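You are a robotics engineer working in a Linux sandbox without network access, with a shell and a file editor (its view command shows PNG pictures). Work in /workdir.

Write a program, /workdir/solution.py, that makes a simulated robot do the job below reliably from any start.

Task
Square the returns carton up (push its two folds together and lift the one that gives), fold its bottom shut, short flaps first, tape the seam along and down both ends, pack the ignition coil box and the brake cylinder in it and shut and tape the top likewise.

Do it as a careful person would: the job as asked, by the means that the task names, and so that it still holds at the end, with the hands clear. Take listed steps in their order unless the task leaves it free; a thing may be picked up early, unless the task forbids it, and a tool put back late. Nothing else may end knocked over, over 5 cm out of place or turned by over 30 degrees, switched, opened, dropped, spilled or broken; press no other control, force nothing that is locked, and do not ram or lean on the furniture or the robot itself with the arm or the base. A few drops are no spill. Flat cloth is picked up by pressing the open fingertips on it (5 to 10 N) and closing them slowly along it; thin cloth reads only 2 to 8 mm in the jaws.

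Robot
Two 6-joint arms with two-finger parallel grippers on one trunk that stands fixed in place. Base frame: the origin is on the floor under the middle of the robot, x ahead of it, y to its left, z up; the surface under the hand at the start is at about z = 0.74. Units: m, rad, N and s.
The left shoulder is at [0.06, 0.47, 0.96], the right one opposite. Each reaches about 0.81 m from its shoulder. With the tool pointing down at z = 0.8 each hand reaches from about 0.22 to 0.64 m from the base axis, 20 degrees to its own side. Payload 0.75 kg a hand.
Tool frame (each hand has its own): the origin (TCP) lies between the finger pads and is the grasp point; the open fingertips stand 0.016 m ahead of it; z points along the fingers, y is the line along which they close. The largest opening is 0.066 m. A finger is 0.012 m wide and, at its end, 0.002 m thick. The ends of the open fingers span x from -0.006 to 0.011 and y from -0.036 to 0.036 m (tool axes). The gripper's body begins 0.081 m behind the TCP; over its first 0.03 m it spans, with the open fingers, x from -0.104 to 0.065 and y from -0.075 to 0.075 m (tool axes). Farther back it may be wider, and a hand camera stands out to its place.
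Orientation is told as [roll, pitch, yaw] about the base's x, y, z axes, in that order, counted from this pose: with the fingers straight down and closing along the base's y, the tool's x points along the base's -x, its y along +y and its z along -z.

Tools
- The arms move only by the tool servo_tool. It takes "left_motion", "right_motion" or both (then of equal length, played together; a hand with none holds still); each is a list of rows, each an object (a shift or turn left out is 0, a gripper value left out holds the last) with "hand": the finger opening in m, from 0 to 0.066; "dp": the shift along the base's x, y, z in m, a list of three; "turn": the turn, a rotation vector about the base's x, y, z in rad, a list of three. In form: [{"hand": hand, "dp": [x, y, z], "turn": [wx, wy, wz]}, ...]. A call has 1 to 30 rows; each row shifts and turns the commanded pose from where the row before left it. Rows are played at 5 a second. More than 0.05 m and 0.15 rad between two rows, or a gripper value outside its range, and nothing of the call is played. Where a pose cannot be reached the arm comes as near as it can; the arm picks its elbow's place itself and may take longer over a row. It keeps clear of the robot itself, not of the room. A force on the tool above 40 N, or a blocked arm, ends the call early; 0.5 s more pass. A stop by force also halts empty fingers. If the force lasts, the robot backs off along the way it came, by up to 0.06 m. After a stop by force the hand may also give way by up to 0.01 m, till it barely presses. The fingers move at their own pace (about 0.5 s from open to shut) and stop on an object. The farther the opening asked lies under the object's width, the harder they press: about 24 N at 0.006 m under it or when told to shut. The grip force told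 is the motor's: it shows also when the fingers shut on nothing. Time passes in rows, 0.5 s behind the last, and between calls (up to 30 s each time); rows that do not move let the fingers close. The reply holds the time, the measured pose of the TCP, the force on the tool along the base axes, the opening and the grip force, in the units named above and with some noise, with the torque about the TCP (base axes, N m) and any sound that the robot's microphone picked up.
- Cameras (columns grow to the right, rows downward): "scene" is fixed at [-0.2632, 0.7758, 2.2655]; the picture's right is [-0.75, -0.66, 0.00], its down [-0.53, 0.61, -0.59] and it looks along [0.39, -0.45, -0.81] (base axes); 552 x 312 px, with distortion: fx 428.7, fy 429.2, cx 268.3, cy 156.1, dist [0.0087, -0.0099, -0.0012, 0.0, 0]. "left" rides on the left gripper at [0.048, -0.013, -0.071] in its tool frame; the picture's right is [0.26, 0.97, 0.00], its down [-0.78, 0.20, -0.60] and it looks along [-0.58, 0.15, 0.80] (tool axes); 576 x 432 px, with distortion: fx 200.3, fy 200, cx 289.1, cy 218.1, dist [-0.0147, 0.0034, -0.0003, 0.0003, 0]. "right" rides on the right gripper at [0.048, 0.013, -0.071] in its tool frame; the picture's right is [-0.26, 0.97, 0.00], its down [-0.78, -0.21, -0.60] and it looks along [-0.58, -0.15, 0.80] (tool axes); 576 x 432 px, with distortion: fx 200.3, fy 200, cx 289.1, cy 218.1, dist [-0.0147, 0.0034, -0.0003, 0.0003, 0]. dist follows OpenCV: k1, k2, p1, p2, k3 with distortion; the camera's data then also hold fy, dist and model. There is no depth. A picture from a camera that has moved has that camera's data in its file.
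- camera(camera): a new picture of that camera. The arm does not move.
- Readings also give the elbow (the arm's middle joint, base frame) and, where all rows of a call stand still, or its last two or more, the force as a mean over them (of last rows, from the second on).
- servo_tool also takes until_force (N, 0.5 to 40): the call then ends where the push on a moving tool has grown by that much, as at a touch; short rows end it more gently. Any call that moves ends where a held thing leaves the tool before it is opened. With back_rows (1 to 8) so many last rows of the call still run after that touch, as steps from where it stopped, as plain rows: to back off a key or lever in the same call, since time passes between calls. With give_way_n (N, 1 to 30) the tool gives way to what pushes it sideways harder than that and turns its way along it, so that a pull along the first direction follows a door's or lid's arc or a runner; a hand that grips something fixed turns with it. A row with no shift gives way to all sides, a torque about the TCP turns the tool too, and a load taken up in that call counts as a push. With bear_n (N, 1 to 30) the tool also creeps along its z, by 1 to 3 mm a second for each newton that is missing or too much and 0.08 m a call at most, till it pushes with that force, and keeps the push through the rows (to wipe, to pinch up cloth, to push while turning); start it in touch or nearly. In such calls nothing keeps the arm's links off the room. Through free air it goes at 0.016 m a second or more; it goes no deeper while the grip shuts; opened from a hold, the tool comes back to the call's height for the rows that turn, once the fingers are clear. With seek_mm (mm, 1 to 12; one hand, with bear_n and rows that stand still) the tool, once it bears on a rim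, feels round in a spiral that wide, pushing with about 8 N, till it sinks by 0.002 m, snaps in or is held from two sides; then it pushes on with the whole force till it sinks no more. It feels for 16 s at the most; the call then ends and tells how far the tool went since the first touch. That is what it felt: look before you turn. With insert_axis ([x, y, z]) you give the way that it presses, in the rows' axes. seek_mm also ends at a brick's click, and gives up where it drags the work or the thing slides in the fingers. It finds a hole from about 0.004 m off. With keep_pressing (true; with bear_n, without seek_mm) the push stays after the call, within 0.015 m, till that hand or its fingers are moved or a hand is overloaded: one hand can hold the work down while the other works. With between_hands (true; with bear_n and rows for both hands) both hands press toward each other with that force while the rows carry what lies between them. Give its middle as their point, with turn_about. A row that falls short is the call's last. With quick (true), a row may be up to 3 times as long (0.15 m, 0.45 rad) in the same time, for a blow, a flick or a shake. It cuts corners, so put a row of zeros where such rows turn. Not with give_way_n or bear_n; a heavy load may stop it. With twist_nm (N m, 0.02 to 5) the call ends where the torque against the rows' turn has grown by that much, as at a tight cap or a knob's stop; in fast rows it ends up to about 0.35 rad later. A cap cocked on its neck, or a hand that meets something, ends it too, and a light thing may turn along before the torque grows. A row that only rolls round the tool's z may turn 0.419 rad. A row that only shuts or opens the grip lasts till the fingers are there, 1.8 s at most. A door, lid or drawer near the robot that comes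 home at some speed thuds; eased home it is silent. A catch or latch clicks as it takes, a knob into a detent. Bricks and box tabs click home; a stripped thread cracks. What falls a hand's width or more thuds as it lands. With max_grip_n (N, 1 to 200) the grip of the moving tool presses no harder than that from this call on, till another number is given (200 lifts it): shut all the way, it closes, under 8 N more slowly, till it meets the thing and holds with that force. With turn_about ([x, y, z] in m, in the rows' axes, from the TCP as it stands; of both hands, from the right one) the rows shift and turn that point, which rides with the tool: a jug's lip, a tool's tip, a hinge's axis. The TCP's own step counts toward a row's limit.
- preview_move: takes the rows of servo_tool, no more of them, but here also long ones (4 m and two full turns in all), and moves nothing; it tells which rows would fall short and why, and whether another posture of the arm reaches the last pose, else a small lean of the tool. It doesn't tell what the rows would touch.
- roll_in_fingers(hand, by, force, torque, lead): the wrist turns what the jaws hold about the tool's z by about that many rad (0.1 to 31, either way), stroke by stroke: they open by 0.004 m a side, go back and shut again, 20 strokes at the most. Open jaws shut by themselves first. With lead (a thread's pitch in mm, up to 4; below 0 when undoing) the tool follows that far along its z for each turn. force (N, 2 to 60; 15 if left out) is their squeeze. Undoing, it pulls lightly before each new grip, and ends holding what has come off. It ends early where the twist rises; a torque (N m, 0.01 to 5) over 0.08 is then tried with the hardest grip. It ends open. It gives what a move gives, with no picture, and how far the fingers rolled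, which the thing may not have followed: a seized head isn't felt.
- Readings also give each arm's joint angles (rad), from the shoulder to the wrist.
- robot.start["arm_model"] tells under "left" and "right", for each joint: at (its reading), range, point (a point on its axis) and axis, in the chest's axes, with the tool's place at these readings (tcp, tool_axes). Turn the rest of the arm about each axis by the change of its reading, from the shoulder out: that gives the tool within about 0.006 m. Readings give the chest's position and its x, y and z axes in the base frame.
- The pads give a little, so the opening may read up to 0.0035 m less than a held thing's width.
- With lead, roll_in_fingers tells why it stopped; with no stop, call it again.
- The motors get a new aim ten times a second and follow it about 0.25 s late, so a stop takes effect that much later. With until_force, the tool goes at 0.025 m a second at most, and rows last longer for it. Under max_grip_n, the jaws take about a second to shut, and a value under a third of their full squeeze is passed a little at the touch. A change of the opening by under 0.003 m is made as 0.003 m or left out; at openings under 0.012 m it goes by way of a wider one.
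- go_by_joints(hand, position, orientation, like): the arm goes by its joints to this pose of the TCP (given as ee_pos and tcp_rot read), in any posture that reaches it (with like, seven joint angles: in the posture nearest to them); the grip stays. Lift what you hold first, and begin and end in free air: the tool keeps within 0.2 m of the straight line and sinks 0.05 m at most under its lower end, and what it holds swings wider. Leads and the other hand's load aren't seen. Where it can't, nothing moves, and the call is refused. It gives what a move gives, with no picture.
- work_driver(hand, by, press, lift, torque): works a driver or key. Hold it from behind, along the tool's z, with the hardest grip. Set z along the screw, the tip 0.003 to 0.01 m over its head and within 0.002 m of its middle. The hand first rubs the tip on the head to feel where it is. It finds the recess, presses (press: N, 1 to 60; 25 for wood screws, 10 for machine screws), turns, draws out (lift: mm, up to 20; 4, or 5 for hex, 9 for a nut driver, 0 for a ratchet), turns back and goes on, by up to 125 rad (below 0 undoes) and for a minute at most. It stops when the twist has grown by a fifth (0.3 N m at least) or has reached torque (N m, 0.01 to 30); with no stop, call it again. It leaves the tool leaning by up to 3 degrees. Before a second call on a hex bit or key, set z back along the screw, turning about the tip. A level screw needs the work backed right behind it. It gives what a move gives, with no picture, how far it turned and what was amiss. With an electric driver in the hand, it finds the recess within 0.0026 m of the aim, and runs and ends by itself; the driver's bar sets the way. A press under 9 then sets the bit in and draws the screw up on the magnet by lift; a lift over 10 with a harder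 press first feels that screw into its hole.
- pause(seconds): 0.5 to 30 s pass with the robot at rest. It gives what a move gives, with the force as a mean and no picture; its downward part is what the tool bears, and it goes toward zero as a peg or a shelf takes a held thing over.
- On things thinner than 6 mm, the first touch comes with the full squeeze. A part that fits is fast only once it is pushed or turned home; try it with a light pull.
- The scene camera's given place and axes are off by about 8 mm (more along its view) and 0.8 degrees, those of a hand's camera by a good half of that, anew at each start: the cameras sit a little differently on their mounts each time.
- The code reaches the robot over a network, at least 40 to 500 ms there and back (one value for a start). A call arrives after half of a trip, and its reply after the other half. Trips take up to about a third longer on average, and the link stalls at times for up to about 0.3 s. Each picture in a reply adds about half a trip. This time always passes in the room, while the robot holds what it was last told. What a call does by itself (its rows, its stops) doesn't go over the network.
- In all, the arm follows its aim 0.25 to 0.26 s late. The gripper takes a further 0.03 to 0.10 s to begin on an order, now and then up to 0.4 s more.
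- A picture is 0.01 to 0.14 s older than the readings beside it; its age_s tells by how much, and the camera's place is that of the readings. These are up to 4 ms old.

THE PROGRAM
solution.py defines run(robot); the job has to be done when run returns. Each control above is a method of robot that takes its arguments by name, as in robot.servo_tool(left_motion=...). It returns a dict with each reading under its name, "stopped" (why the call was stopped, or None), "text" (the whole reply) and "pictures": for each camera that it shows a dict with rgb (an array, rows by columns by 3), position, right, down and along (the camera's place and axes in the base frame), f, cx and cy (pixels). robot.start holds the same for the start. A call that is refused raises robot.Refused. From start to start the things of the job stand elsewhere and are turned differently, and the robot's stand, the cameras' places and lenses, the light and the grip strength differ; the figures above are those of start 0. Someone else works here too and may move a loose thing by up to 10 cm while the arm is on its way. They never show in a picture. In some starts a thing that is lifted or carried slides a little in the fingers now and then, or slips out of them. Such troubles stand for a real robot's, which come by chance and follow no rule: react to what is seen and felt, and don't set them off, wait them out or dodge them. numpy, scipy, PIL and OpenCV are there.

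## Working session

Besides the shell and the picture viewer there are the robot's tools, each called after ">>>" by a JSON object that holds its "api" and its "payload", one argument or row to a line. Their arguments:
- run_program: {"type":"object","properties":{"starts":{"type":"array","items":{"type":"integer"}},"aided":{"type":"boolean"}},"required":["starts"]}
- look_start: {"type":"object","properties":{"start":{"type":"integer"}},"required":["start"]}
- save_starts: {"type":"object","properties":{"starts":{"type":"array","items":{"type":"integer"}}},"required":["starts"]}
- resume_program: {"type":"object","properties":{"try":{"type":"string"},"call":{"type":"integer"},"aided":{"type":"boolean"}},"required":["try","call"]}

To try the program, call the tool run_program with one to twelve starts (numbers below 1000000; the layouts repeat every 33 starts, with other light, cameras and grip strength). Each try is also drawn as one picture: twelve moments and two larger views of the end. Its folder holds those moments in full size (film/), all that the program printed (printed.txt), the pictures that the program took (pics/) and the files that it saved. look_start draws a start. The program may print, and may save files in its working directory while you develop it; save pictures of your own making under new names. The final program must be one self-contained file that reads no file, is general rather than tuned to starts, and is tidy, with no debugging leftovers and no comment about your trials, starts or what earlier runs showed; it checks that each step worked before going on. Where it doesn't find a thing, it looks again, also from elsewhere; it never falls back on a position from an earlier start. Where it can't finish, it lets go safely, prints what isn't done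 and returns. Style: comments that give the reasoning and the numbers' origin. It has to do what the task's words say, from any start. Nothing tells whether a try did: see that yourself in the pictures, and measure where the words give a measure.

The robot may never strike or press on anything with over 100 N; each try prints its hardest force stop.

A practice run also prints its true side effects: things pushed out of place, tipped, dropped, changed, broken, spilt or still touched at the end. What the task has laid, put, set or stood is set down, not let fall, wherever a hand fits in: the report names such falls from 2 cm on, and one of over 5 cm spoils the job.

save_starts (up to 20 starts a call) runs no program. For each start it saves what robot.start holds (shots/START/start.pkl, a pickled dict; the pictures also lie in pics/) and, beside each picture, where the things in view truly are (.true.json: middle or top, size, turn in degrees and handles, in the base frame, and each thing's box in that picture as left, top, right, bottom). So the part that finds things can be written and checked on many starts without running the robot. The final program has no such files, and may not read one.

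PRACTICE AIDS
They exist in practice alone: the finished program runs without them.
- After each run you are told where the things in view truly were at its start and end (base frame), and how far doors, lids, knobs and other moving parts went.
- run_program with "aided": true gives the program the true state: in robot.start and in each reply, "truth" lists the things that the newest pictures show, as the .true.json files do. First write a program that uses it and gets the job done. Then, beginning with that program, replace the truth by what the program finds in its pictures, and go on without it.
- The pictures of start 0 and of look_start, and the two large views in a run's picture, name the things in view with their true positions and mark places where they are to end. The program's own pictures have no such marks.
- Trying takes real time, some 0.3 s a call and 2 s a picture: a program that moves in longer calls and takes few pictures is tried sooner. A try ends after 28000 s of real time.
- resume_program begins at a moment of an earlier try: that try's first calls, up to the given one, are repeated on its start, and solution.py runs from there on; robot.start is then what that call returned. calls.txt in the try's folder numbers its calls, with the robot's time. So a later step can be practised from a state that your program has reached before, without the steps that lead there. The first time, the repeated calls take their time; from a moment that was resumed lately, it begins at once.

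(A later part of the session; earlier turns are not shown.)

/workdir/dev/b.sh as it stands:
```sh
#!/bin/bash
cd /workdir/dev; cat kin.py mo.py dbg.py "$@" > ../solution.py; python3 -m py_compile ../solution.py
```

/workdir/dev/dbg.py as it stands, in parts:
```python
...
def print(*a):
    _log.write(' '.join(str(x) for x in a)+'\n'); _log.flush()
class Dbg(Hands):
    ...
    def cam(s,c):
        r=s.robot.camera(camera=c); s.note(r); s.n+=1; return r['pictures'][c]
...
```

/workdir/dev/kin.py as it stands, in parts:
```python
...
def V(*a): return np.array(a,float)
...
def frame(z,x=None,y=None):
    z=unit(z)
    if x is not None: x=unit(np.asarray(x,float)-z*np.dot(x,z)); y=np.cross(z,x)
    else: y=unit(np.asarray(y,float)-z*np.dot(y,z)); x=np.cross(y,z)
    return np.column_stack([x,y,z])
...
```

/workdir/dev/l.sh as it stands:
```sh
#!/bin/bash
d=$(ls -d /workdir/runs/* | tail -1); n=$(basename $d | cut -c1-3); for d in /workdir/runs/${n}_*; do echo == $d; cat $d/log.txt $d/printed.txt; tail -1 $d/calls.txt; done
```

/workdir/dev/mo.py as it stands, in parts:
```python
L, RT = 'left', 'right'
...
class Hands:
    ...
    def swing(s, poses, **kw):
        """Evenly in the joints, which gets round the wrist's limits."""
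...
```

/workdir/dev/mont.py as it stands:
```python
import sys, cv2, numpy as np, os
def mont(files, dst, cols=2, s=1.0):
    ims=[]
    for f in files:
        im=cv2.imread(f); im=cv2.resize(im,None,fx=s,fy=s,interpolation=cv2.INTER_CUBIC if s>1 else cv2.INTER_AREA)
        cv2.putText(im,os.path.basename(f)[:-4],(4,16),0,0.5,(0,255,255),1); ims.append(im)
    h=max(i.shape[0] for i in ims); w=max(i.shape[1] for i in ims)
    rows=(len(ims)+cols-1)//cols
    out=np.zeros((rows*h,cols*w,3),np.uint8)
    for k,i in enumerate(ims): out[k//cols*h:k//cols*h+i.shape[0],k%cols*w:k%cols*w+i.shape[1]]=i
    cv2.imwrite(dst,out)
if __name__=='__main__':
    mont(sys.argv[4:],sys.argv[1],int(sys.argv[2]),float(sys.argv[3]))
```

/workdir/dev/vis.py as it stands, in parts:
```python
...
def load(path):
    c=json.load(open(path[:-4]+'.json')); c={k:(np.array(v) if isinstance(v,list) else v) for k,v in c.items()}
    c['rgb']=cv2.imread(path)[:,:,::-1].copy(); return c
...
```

```bash
cd /workdir/dev; for f in sq0.py t17.py t25.py t26.py t28.py; do echo "#### $f"; cat $f; done; echo; cat bot.py; cat col.py; cat vis.py; cat crop.py
```

```text
#### sq0.py
TIP=.016
def square0(b):
    A=V(.352,.055,.74); B=V(.352,-.185,.743); C=V(.352,-.355,.75)
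    t=np.radians(38)
    RL=frame(V(0,-np.sin(t),-np.cos(t)),x=V(0,-1,0)); R1=frame(V(0,np.sin(t),-np.cos(t)),x=V(0,1,0))
    def tcp(tip,R): return tip-R[:,2]*TIP
    b.play({L:b.jpath(L,tcp(A+V(0,.02,.04),RL),RL),Rr:b.jpath(Rr,tcp(C+V(0,-.02,.03),R1),R1)},hand={L:.05,Rr:.05})
    for h in (L,Rr):
        b.by(h,(0,0,-.06),step=.004,until_force=7)
        b.by(h,(0,0,.003))
    b.by(L,(0,-.018,0),step=.005)
    b.by(Rr,(0,.018,0),step=.005)
    for i in range(4): b.by(Rr,(0,.003,0))
    p0=b.cmd[Rr][0]
    for a in [4,8,12,20,30,40,50,60,70,80,90]:
        a=np.radians(a); b.line(Rr,p0+.17*V(0,1-np.cos(a),np.sin(a)),step=.008)
    b.by(Rr,(0,-.06,0.02),step=.008)
    w=.03
    def RR(e): return frame(V(0,np.cos(e),-np.sin(e)),x=V(-1,0,0))
    def tcpR(T1,e): return T1+w/2*V(0,np.sin(e),np.cos(e))-RR(e)[:,2]*TIP
    e0=np.radians(45)
    B=V(.363,-.184,.744)
    def at(a):
        f=np.radians(a); e=max(e0,f/2); d1=w/(2*np.sin(f/2))+.002 if a>=90 else np.interp(a,[0,15,90],[.01,.02,w*.707+.002])
        T1=B+(.172-np.interp(a,[70,90],[0,.007])-d1)*V(0,-np.cos(f),np.sin(f))+.004*V(0,-np.sin(f),-np.cos(f))*min(1,a/30)
        return tcpR(T1,e),RR(e)
    p,R=at(26)
    b.line(Rr,p+V(0,-.04,.1),hand={Rr:w}); b.joint(Rr,p+V(0,-.04,0),R)
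    for a in [26,40,50,60,70,80,90,97,105,110,120,130,140,150]:
        b.line(Rr,*at(a),step=.008)
        if a==97: b.by(L,(0,.10,.2))
    for a in [140,130,120,110,100]: b.line(Rr,at(a)[0]+V(0,-.002,.012),at(a)[1],step=.008)
    b.by(Rr,(0,-.03,0.06),step=.008)
#### t17.py
TIP=.016
def RP(p,sx=-1):
    p=np.radians(p); return frame(V(np.cos(p),0,-np.sin(p)),x=sx*V(np.sin(p),0,np.cos(p)))
def run(robot):
    b=Bot(robot)
    b.cam('scene')
    yl,yr=.061,-.183
    p0=32
    g=V(.252,0,.86); R=RP(p0)
    b.both((V(.3,.15,1.03),b.cmd[L][1]),(V(.3,-.25,1.03),b.cmd[Rr][1]),quiet=True)
    pre=g-R[:,2]*.07
    b.play({L:b.jpath(L,pre+V(0,yl,.1),R),Rr:b.jpath(Rr,pre+V(0,yr,.1),R)},hand={L:.05,Rr:.05},quiet=True)
    b.both((pre+V(0,yl,0),R),(pre+V(0,yr,0),R),quiet=True)
    b.both((g+V(0,yl,0),R),(g+V(0,yr,0),R),step=.01)
    b.play({L:[b.cmd[L]]*4,Rr:[b.cmd[Rr]]*4},hand={L:0,Rr:0})
    P={L:[],Rr:[]}
    for a in np.arange(3,91,3):
        t=np.radians(a); d=Ry(t)@(g-V(.495,0,.74))
        x=np.interp(a,[0,45,90],[.252,.29,.37]); q=V(x,0,.74+d[2]+.025*min(1,a/30)); R=RP(p0+a)
        P[L].append((q+V(0,yl+.06*a/90,0),R)); P[Rr].append((q+V(0,yr+.06*a/90,0),R))
    b.play(P); print('   ',b.box())
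    for i in range(4):
        b.both((b.cmd[L][0]-V(0,0,.008),R),(b.cmd[Rr][0]-V(0,0,.008),R),step=.004); print('   ',b.box())
    b.play({L:[b.cmd[L]]*3,Rr:[b.cmd[Rr]]*3},hand={L:.04,Rr:.04}); print('   ',b.box())
    b.both((b.cmd[L][0]+V(0,0,.06),RP(90)),(b.cmd[Rr][0]+V(0,0,.06),RP(90))); 
    b.cam('scene'); print('   ',b.box(),b.T['inside'])
    c=np.array(b.T['inside']['top']); yaw=np.radians(b.T['inside']['yaw']+90)
    Rb=Rz(yaw)
    def at(h,a,r):
        s=SIDE[h]; a=np.radians(a); R=Rb@Rx(-s*np.radians(20))@RP(70)
        tip=c+Rb@V(.025,s*(.122-r*np.sin(a)+.004*np.cos(a)),r*np.cos(a)+.004*np.sin(a))
        return tip-R[:,2]*TIP,R
    b.both(at(L,-20,.13),at(Rr,-20,.13),hand={L:0,Rr:0})
    b.both(at(L,-25,.06),at(Rr,-25,.06))
    for a in [-10,0,15,30,45,60,75,90]:
        b.both(at(L,a,.055),at(Rr,a,.055),step=.006); print('      ',b.box()[:40])
    for a in [60,30,0]:
        b.both(at(L,a,.055),at(Rr,a,.055),step=.006)
    for a in [30,60,90,110,125,135,145]:
        b.both(at(L,a,.055),at(Rr,a,.055),step=.006); print('      ',b.box()[:40])
    b.cam('scene')
    b.both((b.cmd[L][0]+V(0,0.01,.06),b.cmd[L][1]),(b.cmd[Rr][0]+V(0,-.01,.06),b.cmd[Rr][1]),step=.01)
    b.both((b.cmd[L][0]+V(0,0.06,.1),b.cmd[L][1]),(b.cmd[Rr][0]+V(0,-.06,.1),b.cmd[Rr][1]))
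    b.cam('scene'); print('   ',b.box(),b.T['inside'])
#### t25.py
d=np.radians
def run(robot):
    b=Dbg(robot); b.cam('scene')
    B={}
    def box():
        B['c']=np.array(b.T['inside']['top'])+V(0,0,.003); B['R']=Rz(d(b.T['inside']['yaw']+90))
    box()
    def W(tip,R): R=B['R']@R; return B['c']+B['R']@tip-R[:,2]*TIP,R
    def fork(a,dl=65,r=.05,ins=.035,back=0,dz=0):
        u=V(-np.sin(d(a)),0,np.cos(d(a))); z=-(u*np.cos(d(dl))+V(0,-1,0)*np.sin(d(dl)))
        return W(V(.087,-.119+ins,.004+dz)+u*r-z*back,frame(z,x=u))
    def poke(h,s,a,r,y=0,e=55,off=.004,lead=0):
        a=d(a)
        return W(V(s*(.087-r*np.sin(a)+off*np.cos(a)-lead),y,.004+r*np.cos(a)+off*np.sin(a)),frame(V(0,-SIDE[h]*np.cos(d(e)),-np.sin(d(e))),x=Z))
    b.swing({RT:fork(0,back=.09),L:poke(L,-1,12,.14)},grip={RT:.04,L:0},free=True)
    b.to({RT:fork(0,back=.05)},free=True)
    b.to({RT:fork(0)},step=.012); b.grip({RT:0},4); b.cam('scene'); b.cam(RT)
    b.to({L:poke(L,-1,20,.07)})
    for a in [0,-30,-60,-80]:
        b.to({L:poke(L,-1,a,.06,off=-.004)},step=.01)
    b.hold([L],10)
    b.through({L:[poke(L,-1,-25,.06),poke(L,-1,-10,.13)]},step=.015); b.cam('scene')
    R=Rx(d(-25))@Ry(d(-18))@R0
    def hold(z): return W(V(-.01,-.058,z)-R@V(0,-.034,0),R)
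    b.swing({L:hold(.11)},grip={L:.066},free=True)
    b.to({L:hold(.04)},free=True); b.to({L:hold(-.002)},step=.008); b.cam('scene'); b.cam(L)
    for a0,a1 in [(0,20),(20,40),(40,55),(55,65)]:
        b.through({RT:[fork(a) for a in np.linspace(a0,a1,5)[1:]]})
    b.cam('scene')
    b.by({L:(-.035,.04,.11)},step=.015); b.cam('scene')
#### t26.py
def run(robot):
    b=Dbg(robot); b.cam('scene'); box(b)
    R=frame(V(0,-np.cos(d(55)),-np.sin(d(55))),x=Z); y=.02
    def P(x,z): return W(V(x+.033,y,z),R)
    b.swing({L:forkL(-32,back=.11)},grip={L:.045},free=True)
    b.to({L:forkL(-32,back=.05)},free=True); b.to({L:forkL(-32)},step=.012); b.grip({L:0},4)
    for a0,a1 in [(-32,0),(0,30),(30,55),(55,72)]:
        b.through({L:[forkL(a) for a in np.linspace(a0,a1,6)[1:]]})
    b.hold([L],15); b.cam('scene')
    b.through({L:[forkL(a) for a in (65,55,45,38)]}); b.grip({L:.025})
    b.to({L:forkL(38,back=.06)},step=.01); b.to({L:forkL(38,back=.1,dz=.03)})
    b.swing({L:P(-.06,.11)},grip={L:.066},free=True)
    b.to({L:P(-.06,.05)},step=.012); b.to({L:P(-.028,.048)},step=.008)
    b.cam('scene'); b.cam(L)
    b.to({L:P(-.03,.035)},step=.005);b.to({L:P(-.033,.02)},step=.005)
    new=dict(B); B['c']=V(.339,.009,.924); B['R']=Rz(d(-2))
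    b.to({RT:fork(62)},grip={RT:.02},step=.002)
    b.to({RT:fork(62,back=.03)},step=.008);b.to({RT:fork(62,back=.06)},step=.008); b.to({RT:fork(62,back=.13)})
    B.update(new)
    for z in (.01,.002,-.004): b.to({L:P(-.033,z)},step=.005)
    b.cam('scene'); b.cam(L); b.cam(RT)
    getgun(b); b.cam('scene')
#### t28.py
def run(robot):
    b=Dbg(robot); b.cam('scene'); box(b); b.cam(RT)
    m=B['R']@V(0,1,0)
    for i in range(6):
        b.play({RT:rot_about_roller(b,2,m*.012+Z*.002,4)}); roller(b)
        if 'snap' in b.r['text']: break
    b.cam('scene')
    b.by({RT:(0.01,-.03,.05)},step=.01); b.by({RT:(0.04,-.25,.0)},step=.02); b.cam(L); b.cam('scene')
    b.by({L:(0,0,.07)},step=.01)
    b.swing({L:W(V(0,.22,.0),frame(V(0,-1,-.1),x=Z))}); b.cam(L); b.cam('scene')

class Bot:
    verbose=True
    def __init__(s,robot):
        s.robot=robot; s.r=robot.start; s.cmd={h:s.pose(h) for h in SIDE}; s.T={}; s.note()
        s.mount={'left':(V(.048,-.013,-.071),np.array([[.2553,-.776,-.5768],[.9668,.2043,.1531],[0,-.5969,.8024]])),
                 'right':(V(.048,.013,-.071),np.array([[-.2553,-.776,-.5768],[.9668,-.2043,-.1531],[0,-.5969,.8024]]))}
    def note(s):
        t=s.r.get('truth') or []
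        for x in t: s.T[x['name'].replace('returns carton ','')]=x
        s.seen=[x['name'].replace('returns carton ','') for x in t]
    def state(s):
        T=s.T; o=''
        for n in ['left wall','right wall','back wall']:
            if n in s.seen and not o: o+=' %s%s %g'%(n[0].upper(),T[n]['centre'],T[n]['now'])
        for e in ['bottom','top']:
            o+=' '+e[0]+':'+','.join('%s%g'%(w[0],T[w+' '+e+' flap']['now']) for w in ['left','right','front','back'] if w+' '+e+' flap' in s.seen)
        return o
    def pose(s,h): return np.array(s.r[h+'_ee_pos']),R_of(s.r[h+'_tcp_rot'])
    def q(s,h): return np.delete(s.r[h+'_joint angles'],2)
    def cam(s,c):
        r=s.robot.camera(camera=c)
        for x in r.get('truth') or []: s.T[x['name'].replace('returns carton ','')]=x
        return r['pictures'][c]
    def play(s,paths,hand=None,quiet=False,**kw):
        n=max(len(p) for p in paths.values())
        paths={h:list(p)+[p[-1]]*(n-len(p)) for h,p in paths.items()}
        for i in range(0,n,30):
            a={}
            for h in paths:
                rows=[]
                for p,R in paths[h][i:i+30]:
                    p0,Ra=s.cmd[h]; rows.append({'dp':[float(x) for x in p-p0],'turn':[float(x) for x in logR(R@Ra.T)]}); s.cmd[h]=(p,R)
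                if hand and h in hand and i==0: rows[0]['hand']=hand[h]
                a[h+'_motion']=rows
            s.r=s.robot.servo_tool(**a,**kw); s.note()
            x=s.extra()
            if x and not s.r['stopped']: print('NOTE',x)
            if s.r['stopped']:
                print('STOP',s.r['stopped'])
                for h in paths: s.cmd[h]=s.pose(h)
                break
        if not quiet:
            o='t%.0f'%s.r['t']
            for h in paths:
                p,R=s.pose(h); o+=' %s %s e%s F%s w%.3f'%(h[0],np.round(p,3),np.round((p-s.cmd[h][0])*1000).astype(int),np.round(s.r[h+'_contact_force']).astype(int),s.r[h+'_width'])
            print(o+(s.state() if s.verbose else ""))
    def lpath(s,h,p,R=None,step=.03,n=None,start=None):
        p0,Ra=start or s.cmd[h]; R=Ra if R is None else R; w=logR(R@Ra.T)
        n=n or int(max(np.linalg.norm(p-p0)/step,np.linalg.norm(w)/.12))+1
        return [(p0+(p-p0)*k/n,rv(w*k/n)@Ra) for k in range(1,n+1)]
    def line(s,h,p,R=None,step=.03,**kw): s.play({h:s.lpath(h,p,R,step)},**kw)
    def by(s,h,d,step=.03,**kw): s.line(h,s.cmd[h][0]+np.array(d,float),None,step,**kw)
    def grip(s,h,w,**kw): s.play({h:[s.cmd[h]]*2},hand={h:w},**kw)
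    def jpath(s,h,p,R):
        q0=min(ik(h,*s.cmd[h]) or [s.q(h)],key=lambda q:abs(q-s.q(h)).sum()); qs=ik(h,p,R)
        if not qs: print('no ik',h,p); return [s.cmd[h]]
        q1=min(qs,key=lambda q:abs(q-q0).sum()); n=1
        while True:
            P=[s.cmd[h]]+[fk(h,q0+(q1-q0)*k/n) for k in range(1,n+1)]
            if all(np.linalg.norm(a[0]-b[0])<.04 and np.linalg.norm(logR(a[1]@b[1].T))<.14 for a,b in zip(P,P[1:])) or n>200: break
            n+=1
        return P[1:]
    def joint(s,h,p,R,**kw): s.play({h:s.jpath(h,p,R)},**kw)
    def goj(s,h,p,R,sign=None,q=None):
        qs=[x for x in ik(h,p,R) if sign is None or x[4]*sign>0]
        q=min(qs,key=lambda x:abs(x-s.q(h)).sum())
        s.r=s.robot.go_by_joints(hand=h,position=[float(x) for x in p],orientation=[float(x) for x in rpy_of(R)],like=[float(x) for x in np.insert(q,2,0)])
        s.note(); s.cmd[h]=(p,R); print('goj t%.0f'%s.r['t'],h,np.round(q,2),np.round(s.q(h),2),np.round((s.pose(h)[0]-p)*1000),s.r['stopped'],s.r['text'].split('t: ')[0][:200])
    def settle(s,h,p,tol=.0015,n=4,mask=(1,1,1)):
        for i in range(n):
            e=(p-s.pose(h)[0])*mask
            if np.linalg.norm(e)<tol: break
            s.line(h,s.cmd[h][0]+e*.9,quiet=True)
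        print('  settle',i,np.round((p-s.pose(h)[0])*1000,1))
    def carry(s,mid,rows,n=6,**kw):
        rw=[{'dp':[float(x) for x in d],'turn':[float(x) for x in w]} for d,w in rows]
        s.r=s.robot.servo_tool(left_motion=rw,right_motion=rw,bear_n=n,between_hands=True,turn_about=[float(x) for x in mid-s.pose(Rr)[0]],**kw); s.note()
        o='carry t%.0f %s'%(s.r['t'],s.r['stopped'])
        for h in SIDE:
            s.cmd[h]=s.pose(h); o+=' %s %s F%s'%(h[0],np.round(s.cmd[h][0],3),np.round(s.r[h+'_contact_force']).astype(int))
        print(o,s.extra(),s.box())
    def extra(s): return [l for l in s.r['text'].split('\n') if l and not l.startswith(('left_','right_','chest','t: ','truth'))]
    def box(s):
        c=s.T.get('returns carton'); return ('%s yaw %g tilt %g'%(c['centre'],c['yaw'],c['tilt']) if 'returns carton' in s.seen else '')+s.state()
    def mid(s): return (s.pose(L)[0]+s.pose(Rr)[0])/2
    def both(s,pl,pr,step=.03,**kw):
        n=max(len(s.lpath(L,*pl,step=step)),len(s.lpath(Rr,*pr,step=step)))
        s.play({L:s.lpath(L,*pl,n=n),Rr:s.lpath(Rr,*pr,n=n)},**kw)
    def cam_pose(s,h,c,along,down):
        t,M=s.mount[h]; R=frame(along,y=down)@M.T; R=Rot.from_matrix(R).as_matrix()
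        return c-R@t,R
np.set_printoptions(suppress=True,precision=4,linewidth=200)
L,Rr='left','right'
_log=open('log.txt','w')
def print(*a):
    _log.write(' '.join(str(x) for x in a)+'\n'); _log.flush()
"""Offline clearance model: gripper as sampled convex lumps, carton as boxes."""
from kin import *
from scipy.spatial import cKDTree
import itertools
def hexa(a,b):
    """lump between two rectangles (x0,x1,y0,y1,z)"""
    return np.array([[r[i],r[j],r[4]] for r in (a,b) for i in (0,1) for j in (2,3)])
def lumps(w,h='right'):
    o={}
    for s in (1,-1):
        y=lambda t0,t1:(s*(w/2+t0),s*(w/2+t1))
        o['tip%+d'%s]=hexa((-.006,.007,*y(0,.002),.016),(-.009,.010,*y(0,.006),.006))
        o['fin%+d'%s]=hexa((-.009,.010,*y(0,.006),.006),(-.027,.027,*y(.003,.026),-.047))
        o['base%+d'%s]=hexa((-.027,.027,*y(.003,.026),-.047),(-.027,.027,*y(-.003,.022),-.081))
    o['rail']=hexa((-.022,.022,-.075,.075,-.081),(-.022,.022,-.075,.075,-.111))
    o['motor']=hexa((-.03,.03,-.033,.033,-.09),(-.035,.035,-.035,.035,-.20))
    o['mount']=hexa((-.09,0,-.032,.032,-.098),(-.104,0,-.032,.032,-.145))
    c=-.013*SIDE[h]
    o['cam']=hexa((.035,.065,c-.015,c+.015,-.072),(.03,.065,c-.015,c+.015,-.11))
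    return o
_g=np.array([(a,b,c) for a,b,c in itertools.product(np.linspace(0,1,13),repeat=3) if min(a,b,c)==0 or max(a,b,c)==1])
_W=np.stack([(_g[:,0] if k&4 else 1-_g[:,0])*(_g[:,1] if k&2 else 1-_g[:,1])*(_g[:,2] if k&1 else 1-_g[:,2]) for k in range(8)],1)
def cloud(h,p,R,w,arm=True):
    o={k:(_W@v)@R.T+p for k,v in lumps(w,h).items()}
    return o
def boxd(P,c,R,half):
    q=np.abs((P-c)@R)-half; return np.linalg.norm(np.maximum(q,0),axis=1)+np.minimum(q.max(1),0)
def carton(c,yaw=0,ang=(0,0,0,0)):
    """standing carton, c = middle of its mouth at the short hinges; ang = left,right,near,far in degrees"""
    Rb=Rz(yaw); o={}
    for n,d,a,hl,off,dz in (('l',V(0,1,0),ang[0],.082,.122,0),('r',V(0,-1,0),ang[1],.082,.122,0),('n',V(-1,0,0),ang[2],.119,.087,.004),('f',V(1,0,0),ang[3],.119,.087,.004)):
        a=np.radians(a); e=np.cross(V(0,0,1),d); u=V(0,0,1)*np.cos(a)-d*np.sin(a); hinge=d*off+V(0,0,dz)
        o['flap '+n]=(c+Rb@(hinge+u*.0425),Rb@np.column_stack([e,u,np.cross(e,u)]),V(hl,.0425,.002))
        o['wall '+n]=(c+Rb@(hinge-V(0,0,.047+dz)),Rb@np.column_stack([e,V(0,0,1),d]),V(hl+.003,.047+dz,.002))
    return o
ROOM={'table':(V(.5,0,.64),np.eye(3),V(1,1,.1)),'platform':(V(-.1,0,.815),np.eye(3),V(.285,.6,.035))}
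def clear(cl,obs,lim=.015):
    o=[]
    for n,bx in obs.items():
        for k,P in cl.items():
            d=boxd(P,*bx).min()
            if d<lim: o.append('%s~%s %d'%(k,n,round(d*1000)))
    return o
def hands(a,b):
    best=(9,)
    for k,P in a.items():
        t=cKDTree(P)
        for m,Q in b.items():
            d=t.query(Q)[0].min()
            if d<best[0]: best=(d,k,m)
    return '%s~%s %d'%(best[1],best[2],round(best[0]*1000))
import json, cv2, numpy as np
def load(path):
    c=json.load(open(path[:-4]+'.json')); c={k:(np.array(v) if isinstance(v,list) else v) for k,v in c.items()}
    c['rgb']=cv2.imread(path)[:,:,::-1].copy(); return c
def proj(c,P):
    d=np.asarray(P,float)-c['position']; z=d@c['along']; x=d@c['right']/z; y=d@c['down']/z
    k1,k2,p1,p2,k3=c['dist']; r=np.minimum(x*x+y*y,6); g=1+r*(k1+r*(k2+r*k3))
    u=c['cx']+c['f']*(x*g+2*p1*x*y+p2*(r+2*x*x)); v=c['cy']+c['fy']*(y*g+p1*(r+2*y*y)+2*p2*x*y)
    return np.stack([np.where(z>0,u,-1e4),np.where(z>0,v,-1e4)],-1)
def ortho(c,z,x0,x1,y0,y1,res,grid=0.02):
    xs=np.arange(x0,x1,res); ys=np.arange(y1,y0,-res); X,Y=np.meshgrid(xs,ys)
    uv=proj(c,np.stack([X,Y,X*0+z],-1)).astype(np.float32)
    im=cv2.remap(c['rgb'][:,:,::-1],uv[...,0],uv[...,1],cv2.INTER_CUBIC)
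    if grid:
        o=im.copy()
        for x in np.arange(np.ceil(x0/grid)*grid,x1,grid):
            u=int(round((x-x0)/res)); cv2.line(o,(u,0),(u,len(ys)),(255,255,0),1); cv2.putText(im,'%.2f'%x,(u-14,12),0,.38,(255,255,255),1)
        for y in np.arange(np.ceil(y0/grid)*grid,y1,grid):
            v=int(round((y1-y)/res)); cv2.line(o,(0,v),(len(xs),v),(255,255,0),1); cv2.putText(im,'%.2f'%y,(0,v),0,.38,(255,255,255),1)
        im=cv2.addWeighted(im,.75,o,.25,0)
    return im
import sys,glob,cv2,numpy as np
# crop.py run cols [prefix..]: scene pictures are cropped and enlarged to the wrist cameras' size
d=sorted(glob.glob('/workdir/runs/%03d_*'%int(sys.argv[1].split(':')[0])))
d=d[int(sys.argv[1].split(':')[1])] if ':' in sys.argv[1] else d[0]
cols=int(sys.argv[2]); pre=sys.argv[3:]
fs=[f for p in pre for f in sorted(glob.glob(d+'/pics/%s*.png'%p))] if pre else [f for f in sorted(glob.glob(d+'/pics/*.png')) if '/000_' not in f]
ims=[]
for f in fs:
    a=cv2.imread(f)
    if 'scene' in f: a=a[60:240,180:420]
    a=cv2.resize(a,(480,360),interpolation=cv2.INTER_CUBIC if 'scene' in f else cv2.INTER_AREA)
    cv2.putText(a,f.split('/')[-1][:-4],(4,14),0,.5,(0,255,255),1); ims.append(a)
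while len(ims)%cols: ims.append(np.zeros_like(ims[0]))
cv2.imwrite('/workdir/view/a.png',np.vstack([np.hstack(ims[i:i+cols]) for i in range(0,len(ims),cols)]))
```

View /workdir/start0/pics/000_scene.png

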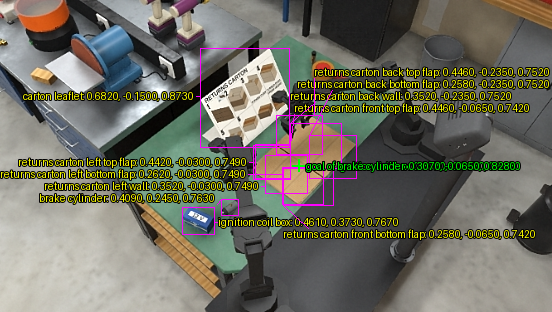

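```bash
cd /workdir; ls view | head -80; ls runs/053_start0 runs/053_start0/pics; cat runs/053_start0/log.txt; cat runs/048_start0/log.txt | cut -c1-200
```

```text
a.png
b.png
m0.png
m1.png
m2.png
runs/053_start0:
calls.txt
film
film.png
log.txt
pics
printed.txt
solution.py

runs/053_start0/pics:
271_scene.json
271_scene.png
272_scene.json
272_scene.png
273_right.json
273_right.png
276_scene.json
276_scene.png
279_left.json
279_left.png
280_scene.json
280_scene.png
283_left.json
283_left.png
284_scene.json
284_scene.png
#3 t344 R(355,-46,1122) e2,3,-6 r0 F10,13,3 w22 c[.336,-.128,.921] y-5 W88.9 b:l90,r90,f90,b90 t:l0,f4
     roller [ -9. 211.  -2.] th 114 lat 3 blade [186.  -1.]
  NOTE ['heard: snap']
#4 t345 R(355,-41,1120) e1,3,-7 r0 F7,9,0 w22 c[.336,-.128,.921] y-5 W88.9 b:l90,r90,f90,b90 t:l0,f4
     roller [-10. 223.   1.] th 116 lat 4 blade [197.   0.]
#6 t347 R(366,-72,1171) e2,3,-5 r1 F-10,-10,-13 w22 c[.336,-.128,.921] y-5 W88.9 b:l90,r90,f90,b90 t:l0,f4
#7 t350 R(406,-323,1172) e2,1,-5 r1 F10,2,1 w22 c[.336,-.128,.921] y-5 W88.9 b:l90,r90,f90,b90 t:l0,f4
#10 t353 L(274,-54,989) e-2,7,-25 r3 F1,-1,-5 w0 c[.334,-.124,.921] y-6 W88.9 b:l90,r90,f90,b90 t:l0,f2
  NOTE ['stops so far: 1, the hardest at 46 N', 'stopped in row 11 (left hand): the force on the tool passed its limit at 46 N (the readings are from after the stop); the commanded pose is now the measured one']
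#11 t355 L(290,-4,945) e0,0,0 r0 F-2,3,1 w0 c[.339,-.118,.921] y-5 W88.9 b:l90,r90,f90,b90 t:l0,f1
#3 t274 L(374,34,939) e4,-3,-4 r1 F-1,2,14 w66 c[.376,.005,.92] y-7 W88.5 b:l90,r90,f90,b89 t:r0,f-1,b10
#4 t276 L(366,-8,940) e14,4,-3 r3 F-4,9,14 w66 c[.369,-.037,.921] y-6 W88.9 b:l90,r90,f90,b90 t:r0,f0,b2
#5 t278 L(352,-55,940) e17,5,-3 r3 F-3,9,12 w66 c[.355,-.083,.921] y-6 W88.9 b:l90,r90,f90,b90 t:r0,f2,b0
#6 t280 L(338,-102,940) e21,5,-3 r3 F-3,12,12 w66 c[.341,-.13,.921] y-6 W88.9 b:l90,r90,f90,b90 t:r0,f2,b0
#8 t282 R(313,-431,1128) e0,-2,7 r1 F6,-1,0 w22 c[.341,-.13,.921] y-6 W88.9 b:l90,r90,f90,b90 t:l0,r0,f2,b0
#9 t283 R(316,-403,1096) e-1,-4,0 r1 F6,-2,1 w22 c[.341,-.13,.921] y-6 W88.9 b:l90,r90,f90,b90 t:l0,r0,f2,b0
     roller [  11. -140.  -31.] th 115 lat -3 blade [-165.  -31.]
#10 t286 R(315,-390,1096) e-1,10,0 r0 F-1,-3,-3 w22 c[.341,-.131,.921] y-6 W88.9 b:l90,r90,f90,b90 t:l0,r0,f2,b0
     roller [   8. -138.  -41.] th 111 lat -3 blade [-163.  -39.]
#11 t287 R(319,-384,1109) e2,16,-5 r1 F-6,-4,-10 w23 c[.341,-.131,.921] y-6 W88.9 b:l90,r90,f90,b90 t:l0,r0,f2,b0
     roller [   9. -139.  -32.] th 109 lat -3 blade [-164.  -29.]
  NOTE ['heard: rip']
#12 t289 R(320,-381,1124) e3,18,-8 r1 F-4,-5,-10 w23 c[.341,-.131,.921] y-6 W88.9 b:l90,r90,f90,b90 t:l0,r0,f2,b0
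     roller [   8. -137.  -17.] th 109 lat -2 blade [-162.  -14.]
  NOTE ['heard: rip']
#13 t290 R(321,-380,1142) e4,20,-9 r2 F-6,-7,-11 w23 c[.341,-.131,.921] y-6 W89 b:l90,r90,f90,b90 t:l0,r0,f2,b0
     roller [   9. -139.   -2.] th 108 lat -2 blade [-164.    1.]
#14 t292 R(322,-373,1147) e5,22,-11 r2 F-6,-7,-10 w25 c[.341,-.131,.921] y-6 W89 b:l90,r90,f90,b90 t:l0,r0,f2,b0
     roller [  10. -137.    1.] th 107 lat -3 blade [-163.    5.]
#15 t294 R(324,-367,1154) e6,23,-12 r2 F-6,-9,-6 w26 c[.341,-.131,.921] y-6 W89 b:l90,r90,f90,b90 t:l0,r0,f2,b0
     roller [  12. -137.    6.] th 105 lat -3 blade [-162.   10.]
  NOTE ['heard: rip']
#16 t296 R(321,-347,1163) e2,38,-11 r0 F-2,0,-8 w22 c[.341,-.131,.921] y-6 W89 b:l90,r90,f90,b90 t:l0,r0,f2,b0
     roller [  5. -74.  37.] th 117 lat -3 blade [-100.   36.]
#17 t297 R(322,-332,1161) e3,48,-21 r0 F-4,-1,-6 w22 c[.341,-.131,.921] y-6 W89.1 b:l90,r90,f90,b90 t:l0,r0,f2,b0
     roller [  2. -60.  35.] th 116 lat -2 blade [-86.  35.]
#18 t299 R(327,-309,1149) e6,53,-34 r1 F1,0,1 w22 c[.341,-.131,.921] y-6 W89.1 b:l90,r90,f90,b90 t:l0,r0,f2,b0
     roller [ 10. -36.  23.] th 117 lat -3 blade [-61.  23.]
  NOTE ['heard: snap, rip']
#19 t300 R(333,-297,1142) e10,47,-41 r2 F-2,-10,7 w22 c[.341,-.131,.921] y-6 W89.1 b:l90,r90,f90,b90 t:l0,r0,f2,b0
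     roller [ 11. -21.  17.] th 117 lat -2 blade [-46.  17.]
  NOTE ['heard: rip']
#20 t302 R(336,-280,1141) e11,46,-41 r2 F-4,-10,5 w22 c[.341,-.131,.921] y-6 W89 b:l90,r90,f90,b90 t:l0,r0,f2,b0
     roller [ 9. -3. 18.] th 118 lat -1 blade [-28.  17.]
```

```bash
cd /workdir; grep -l "" runs/00[3-7]*/pics/*right.json | head -30; python3 - <<'E'
import json,glob
for f in sorted(glob.glob('shots/*/pics/*right.true.json'))[:40]:
    t=json.load(open(f))['things']
    l=[x for x in t if 'leaflet' in x['name']]
    print(f, [x.get('box') or x.keys() for x in l])
E
```

```text
runs/003_start11/pics/000_right.json
runs/004_start0/pics/000_right.json
runs/004_start0/pics/009_right.json
runs/004_start0/pics/012_right.json
runs/005_start0/pics/000_right.json
runs/005_start0/pics/019_right.json
runs/005_start0/pics/021_right.json
runs/005_start0/pics/022_right.json
runs/005_start0/pics/024_right.json
runs/005_start0/pics/030_right.json
runs/005_start0/pics/031_right.json
runs/006_start19/pics/000_right.json
runs/007_start0/pics/000_right.json
runs/007_start0/pics/003_right.json
runs/007_start0/pics/026_right.json
shots/0/pics/000_right.true.json [[187, 226, 440, 428]]
shots/1/pics/000_right.true.json [[208, 224, 446, 391]]
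shots/10/pics/000_right.true.json [[232, 224, 487, 437]]
shots/11/pics/000_right.true.json []
shots/12/pics/000_right.true.json [[267, 219, 474, 386]]
shots/13/pics/000_right.true.json [[283, 68, 579, 361]]
shots/14/pics/000_right.true.json []
shots/15/pics/000_right.true.json [[239, 214, 485, 427]]
shots/16/pics/000_right.true.json [[64, 173, 409, 433]]
shots/17/pics/000_right.true.json []
shots/18/pics/000_right.true.json [[254, 216, 488, 386]]
shots/19/pics/000_right.true.json [[173, 203, 407, 393]]
shots/2/pics/000_right.true.json [[209, 192, 499, 437]]
shots/20/pics/000_right.true.json [[186, 246, 418, 423]]
shots/21/pics/000_right.true.json [[278, 163, 579, 391]]
shots/22/pics/000_right.true.json []
shots/23/pics/000_right.true.json [[212, 240, 437, 411]]
shots/24/pics/000_right.true.json [[216, 220, 504, 424]]
shots/25/pics/000_right.true.json [[170, 225, 360, 372]]
shots/26/pics/000_right.true.json [[209, 164, 437, 357]]
shots/27/pics/000_right.true.json [[249, 195, 494, 391]]
shots/28/pics/000_right.true.json []
shots/29/pics/000_right.true.json []
shots/3/pics/000_right.true.json [[208, 239, 454, 424]]
shots/30/pics/000_right.true.json [[191, 201, 449, 421]]
shots/31/pics/000_right.true.json []
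shots/32/pics/000_right.true.json [[212, 206, 454, 386]]
shots/4/pics/000_right.true.json []
shots/5/pics/000_right.true.json [[199, 218, 454, 405]]
shots/6/pics/000_right.true.json [[120, 237, 397, 437]]
shots/7/pics/000_right.true.json []
shots/8/pics/000_right.true.json [[159, 267, 391, 437]]
shots/9/pics/000_right.true.json [[203, 233, 419, 418]]
```

```bash
cd /workdir; python3 dev/mont.py view/a.png 3 1 runs/004_start0/pics/009_right.png runs/004_start0/pics/012_right.png runs/005_start0/pics/019_right.png runs/005_start0/pics/021_right.png runs/005_start0/pics/022_right.png runs/005_start0/pics/024_right.png
```

```text
(no output)
```

View /workdir/view/a.png

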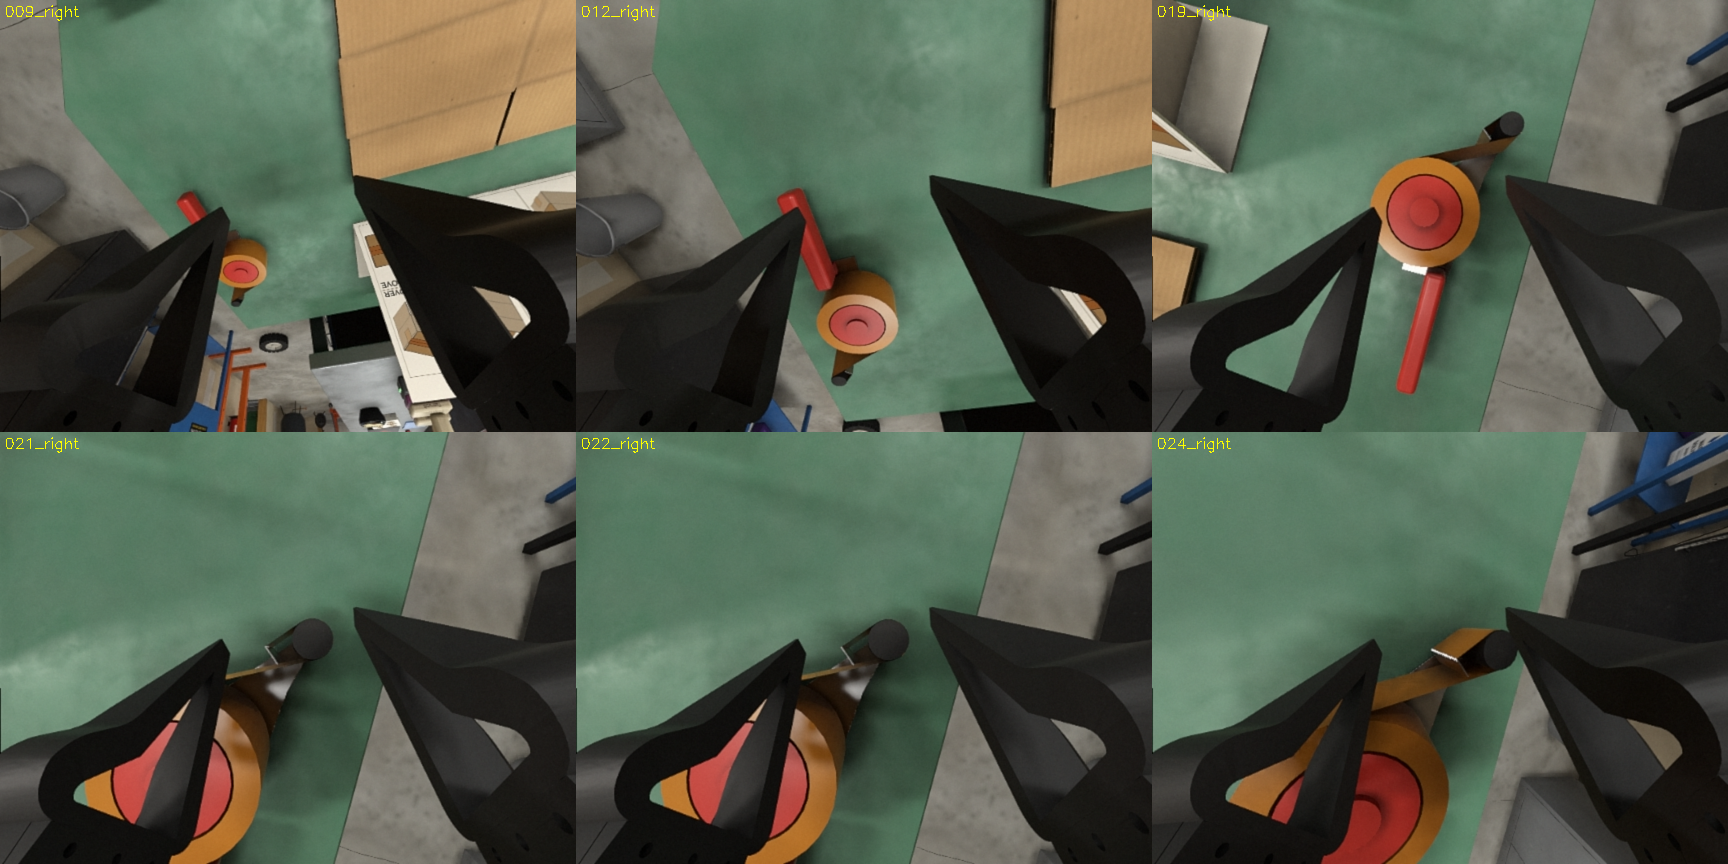

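```bash
cd /workdir/dev; cat > t29.py <<'E'
def run(robot):
    b=Dbg(robot)
    M=np.array([[-.2553,-.776,-.5768],[.9668,-.2043,-.1531],[0,-.5969,.8024]]); t=V(.048,.013,-.071)
    def cam_pose(c,along,down):
        R=frame(along,y=down)@M.T; R=Rot.from_matrix(R).as_matrix(); return c-R@t,R
    for c,al in [(V(.53,-.15,.99),V(.8,0,-.6)),(V(.57,-.25,.96),V(.8,0,-.6)),(V(.57,-.06,.96),V(.8,0,-.6))]:
        try:
            b.swing({RT:cam_pose(c,al,V(0,0,1))}); b.cam(RT)
        except Unreachable as e: print(e)
E
./b.sh lib.py t29.py
```

```text
(no output)
```

>>> {"api": "run_program", "payload": {
  "starts": [0],
  "aided": true
}}

```text
start 0: the program ran to its end; ended at 4 s after 4 calls; force stops 0; side effects: none; picture: runs/054_start0/film.png
truly, at the start (base frame, m): returns carton middle [0.352, -0.065, 0.742], turned -90.0 degrees; ignition coil box middle [0.461, 0.373, 0.767], turned -166.0 degrees; returns carton inside top [0.307, -0.065, 0.828], turned -90.0 degrees; brake cylinder middle [0.409, 0.245, 0.763], turned 80.0 degrees; returns carton left wall middle [0.352, -0.03, 0.749], turned to 2.0 degrees (shut 90.0, open 0.0); returns carton left bottom flap middle [0.262, -0.03, 0.749], turned to 0.0 degrees (shut 90.0, open 0.0); returns carton front bottom flap middle [0.258, -0.065, 0.742], turned to 0.0 degrees (shut 90.0, open 0.0); returns carton left top flap middle [0.442, -0.03, 0.749], turned to 0.0 degrees (shut 90.0, open 0.0); returns carton front top flap middle [0.446, -0.065, 0.742], turned to 0.0 degrees (shut 90.0, open 0.0); returns carton back wall middle [0.352, -0.235, 0.752], turned to 178.0 degrees (shut 90.0, open 0.0); returns carton back bottom flap middle [0.258, -0.235, 0.752], turned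 to 0.0 degrees (shut 90.0, open 0.0); returns carton back top flap middle [0.446, -0.235, 0.752], turned to 0.0 degrees (shut 90.0, open 0.0); carton leaflet middle [0.682, -0.15, 0.873], turned -90.0 degrees
truly, at the end (base frame, m): returns carton middle [0.352, -0.065, 0.742], turned -90.0 degrees; ignition coil box middle [0.461, 0.373, 0.767], turned -166.0 degrees; returns carton inside top [0.307, -0.065, 0.828], turned -90.0 degrees; brake cylinder middle [0.409, 0.245, 0.763], turned 80.0 degrees; carton leaflet middle [0.682, -0.15, 0.873], turned -90.0 degrees; returns carton back top flap middle [0.446, -0.235, 0.752], turned to 0.0 degrees (shut 90.0, open 0.0); returns carton front top flap middle [0.446, -0.065, 0.742], turned to 0.0 degrees (shut 90.0, open 0.0); returns carton back wall middle [0.352, -0.235, 0.752], turned to 178.0 degrees (shut 90.0, open 0.0); returns carton left top flap middle [0.442, -0.03, 0.749], turned to 0.0 degrees (shut 90.0, open 0.0); red tape gun middle [0.565, -0.625, 0.769], turned 0.0 degrees; returns carton left wall middle [0.352, -0.03, 0.749], turned to 2.0 degrees (shut 90.0, open 0.0); returns carton back bottom flap middle [0.258, -0.235, 0.752], turned to 0.0 degrees (shut 90.0, open 0.0); returns carton left bottom flap middle [0.262, -0.03, 0.749], turned to 0.0 degrees (shut 90.0, open 0.0); returns carton front bottom flap middle [0.258, -0.065, 0.742], turned to 0.0 degrees (shut 90.0, open 0.0)
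truly, parts that move: returns carton left wall turns from 90 (shut) to 0 (open) degrees: 2 at the start, 2 to 2 on the way, 2 at the end; returns carton left bottom flap turns from 90 (shut) to 0 (open) degrees: 0 at the start, 0 to 0 on the way, 0 at the end; returns carton front bottom flap turns from 90 (shut) to 0 (open) degrees: 0 at the start, 0 to 0 on the way, 0 at the end; returns carton left top flap turns from 90 (shut) to 0 (open) degrees: 0 at the start, 0 to 0 on the way, 0 at the end; returns carton front top flap turns from 90 (shut) to 0 (open) degrees: 0 at the start, 0 to 0 on the way, 0 at the end; returns carton back wall turns from 90 (shut) to 0 (open) degrees: 178 at the start, 178 to 178 on the way, 178 at the end; returns carton back bottom flap turns from 90 (shut) to 0 (open) degrees: 0 at the start, 0 to 0 on the way, 0 at the end; returns carton back top flap turns from 90 (shut) to 0 (open) degrees: 0 at the start, 0 to 0 on the way, 0 at the end
```

```bash
cd /workdir; dev/l.sh; python3 - <<'E'
import glob,cv2,numpy as np
fs=sorted(glob.glob('runs/054*/pics/*right.png'))[1:]
ims=[cv2.resize(cv2.imread(f)[::-1,::-1],None,fx=1.5,fy=1.5,interpolation=cv2.INTER_CUBIC) for f in fs]
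cv2.imwrite('view/a.png',np.hstack(ims[:2]) if len(ims)>1 else ims[0])
E
```

```text
== /workdir/runs/054_start0
#1 t2 R(603,-152,939) e5,-2,3 r1 F0,0,2 w66 c[.307,-.065,.828] y0 W2 b:l0,f0,b0 t:l0,f0,b0
#3 t4 R(639,-256,902) e1,-6,-4 r1 F17,6,0 w66 c[.307,-.065,.828] y0 W2 b:l0,f0,b0 t:l0,f0,b0
right hand at [ 0.638 -0.06   0.906]
4 3.8 s camera
```

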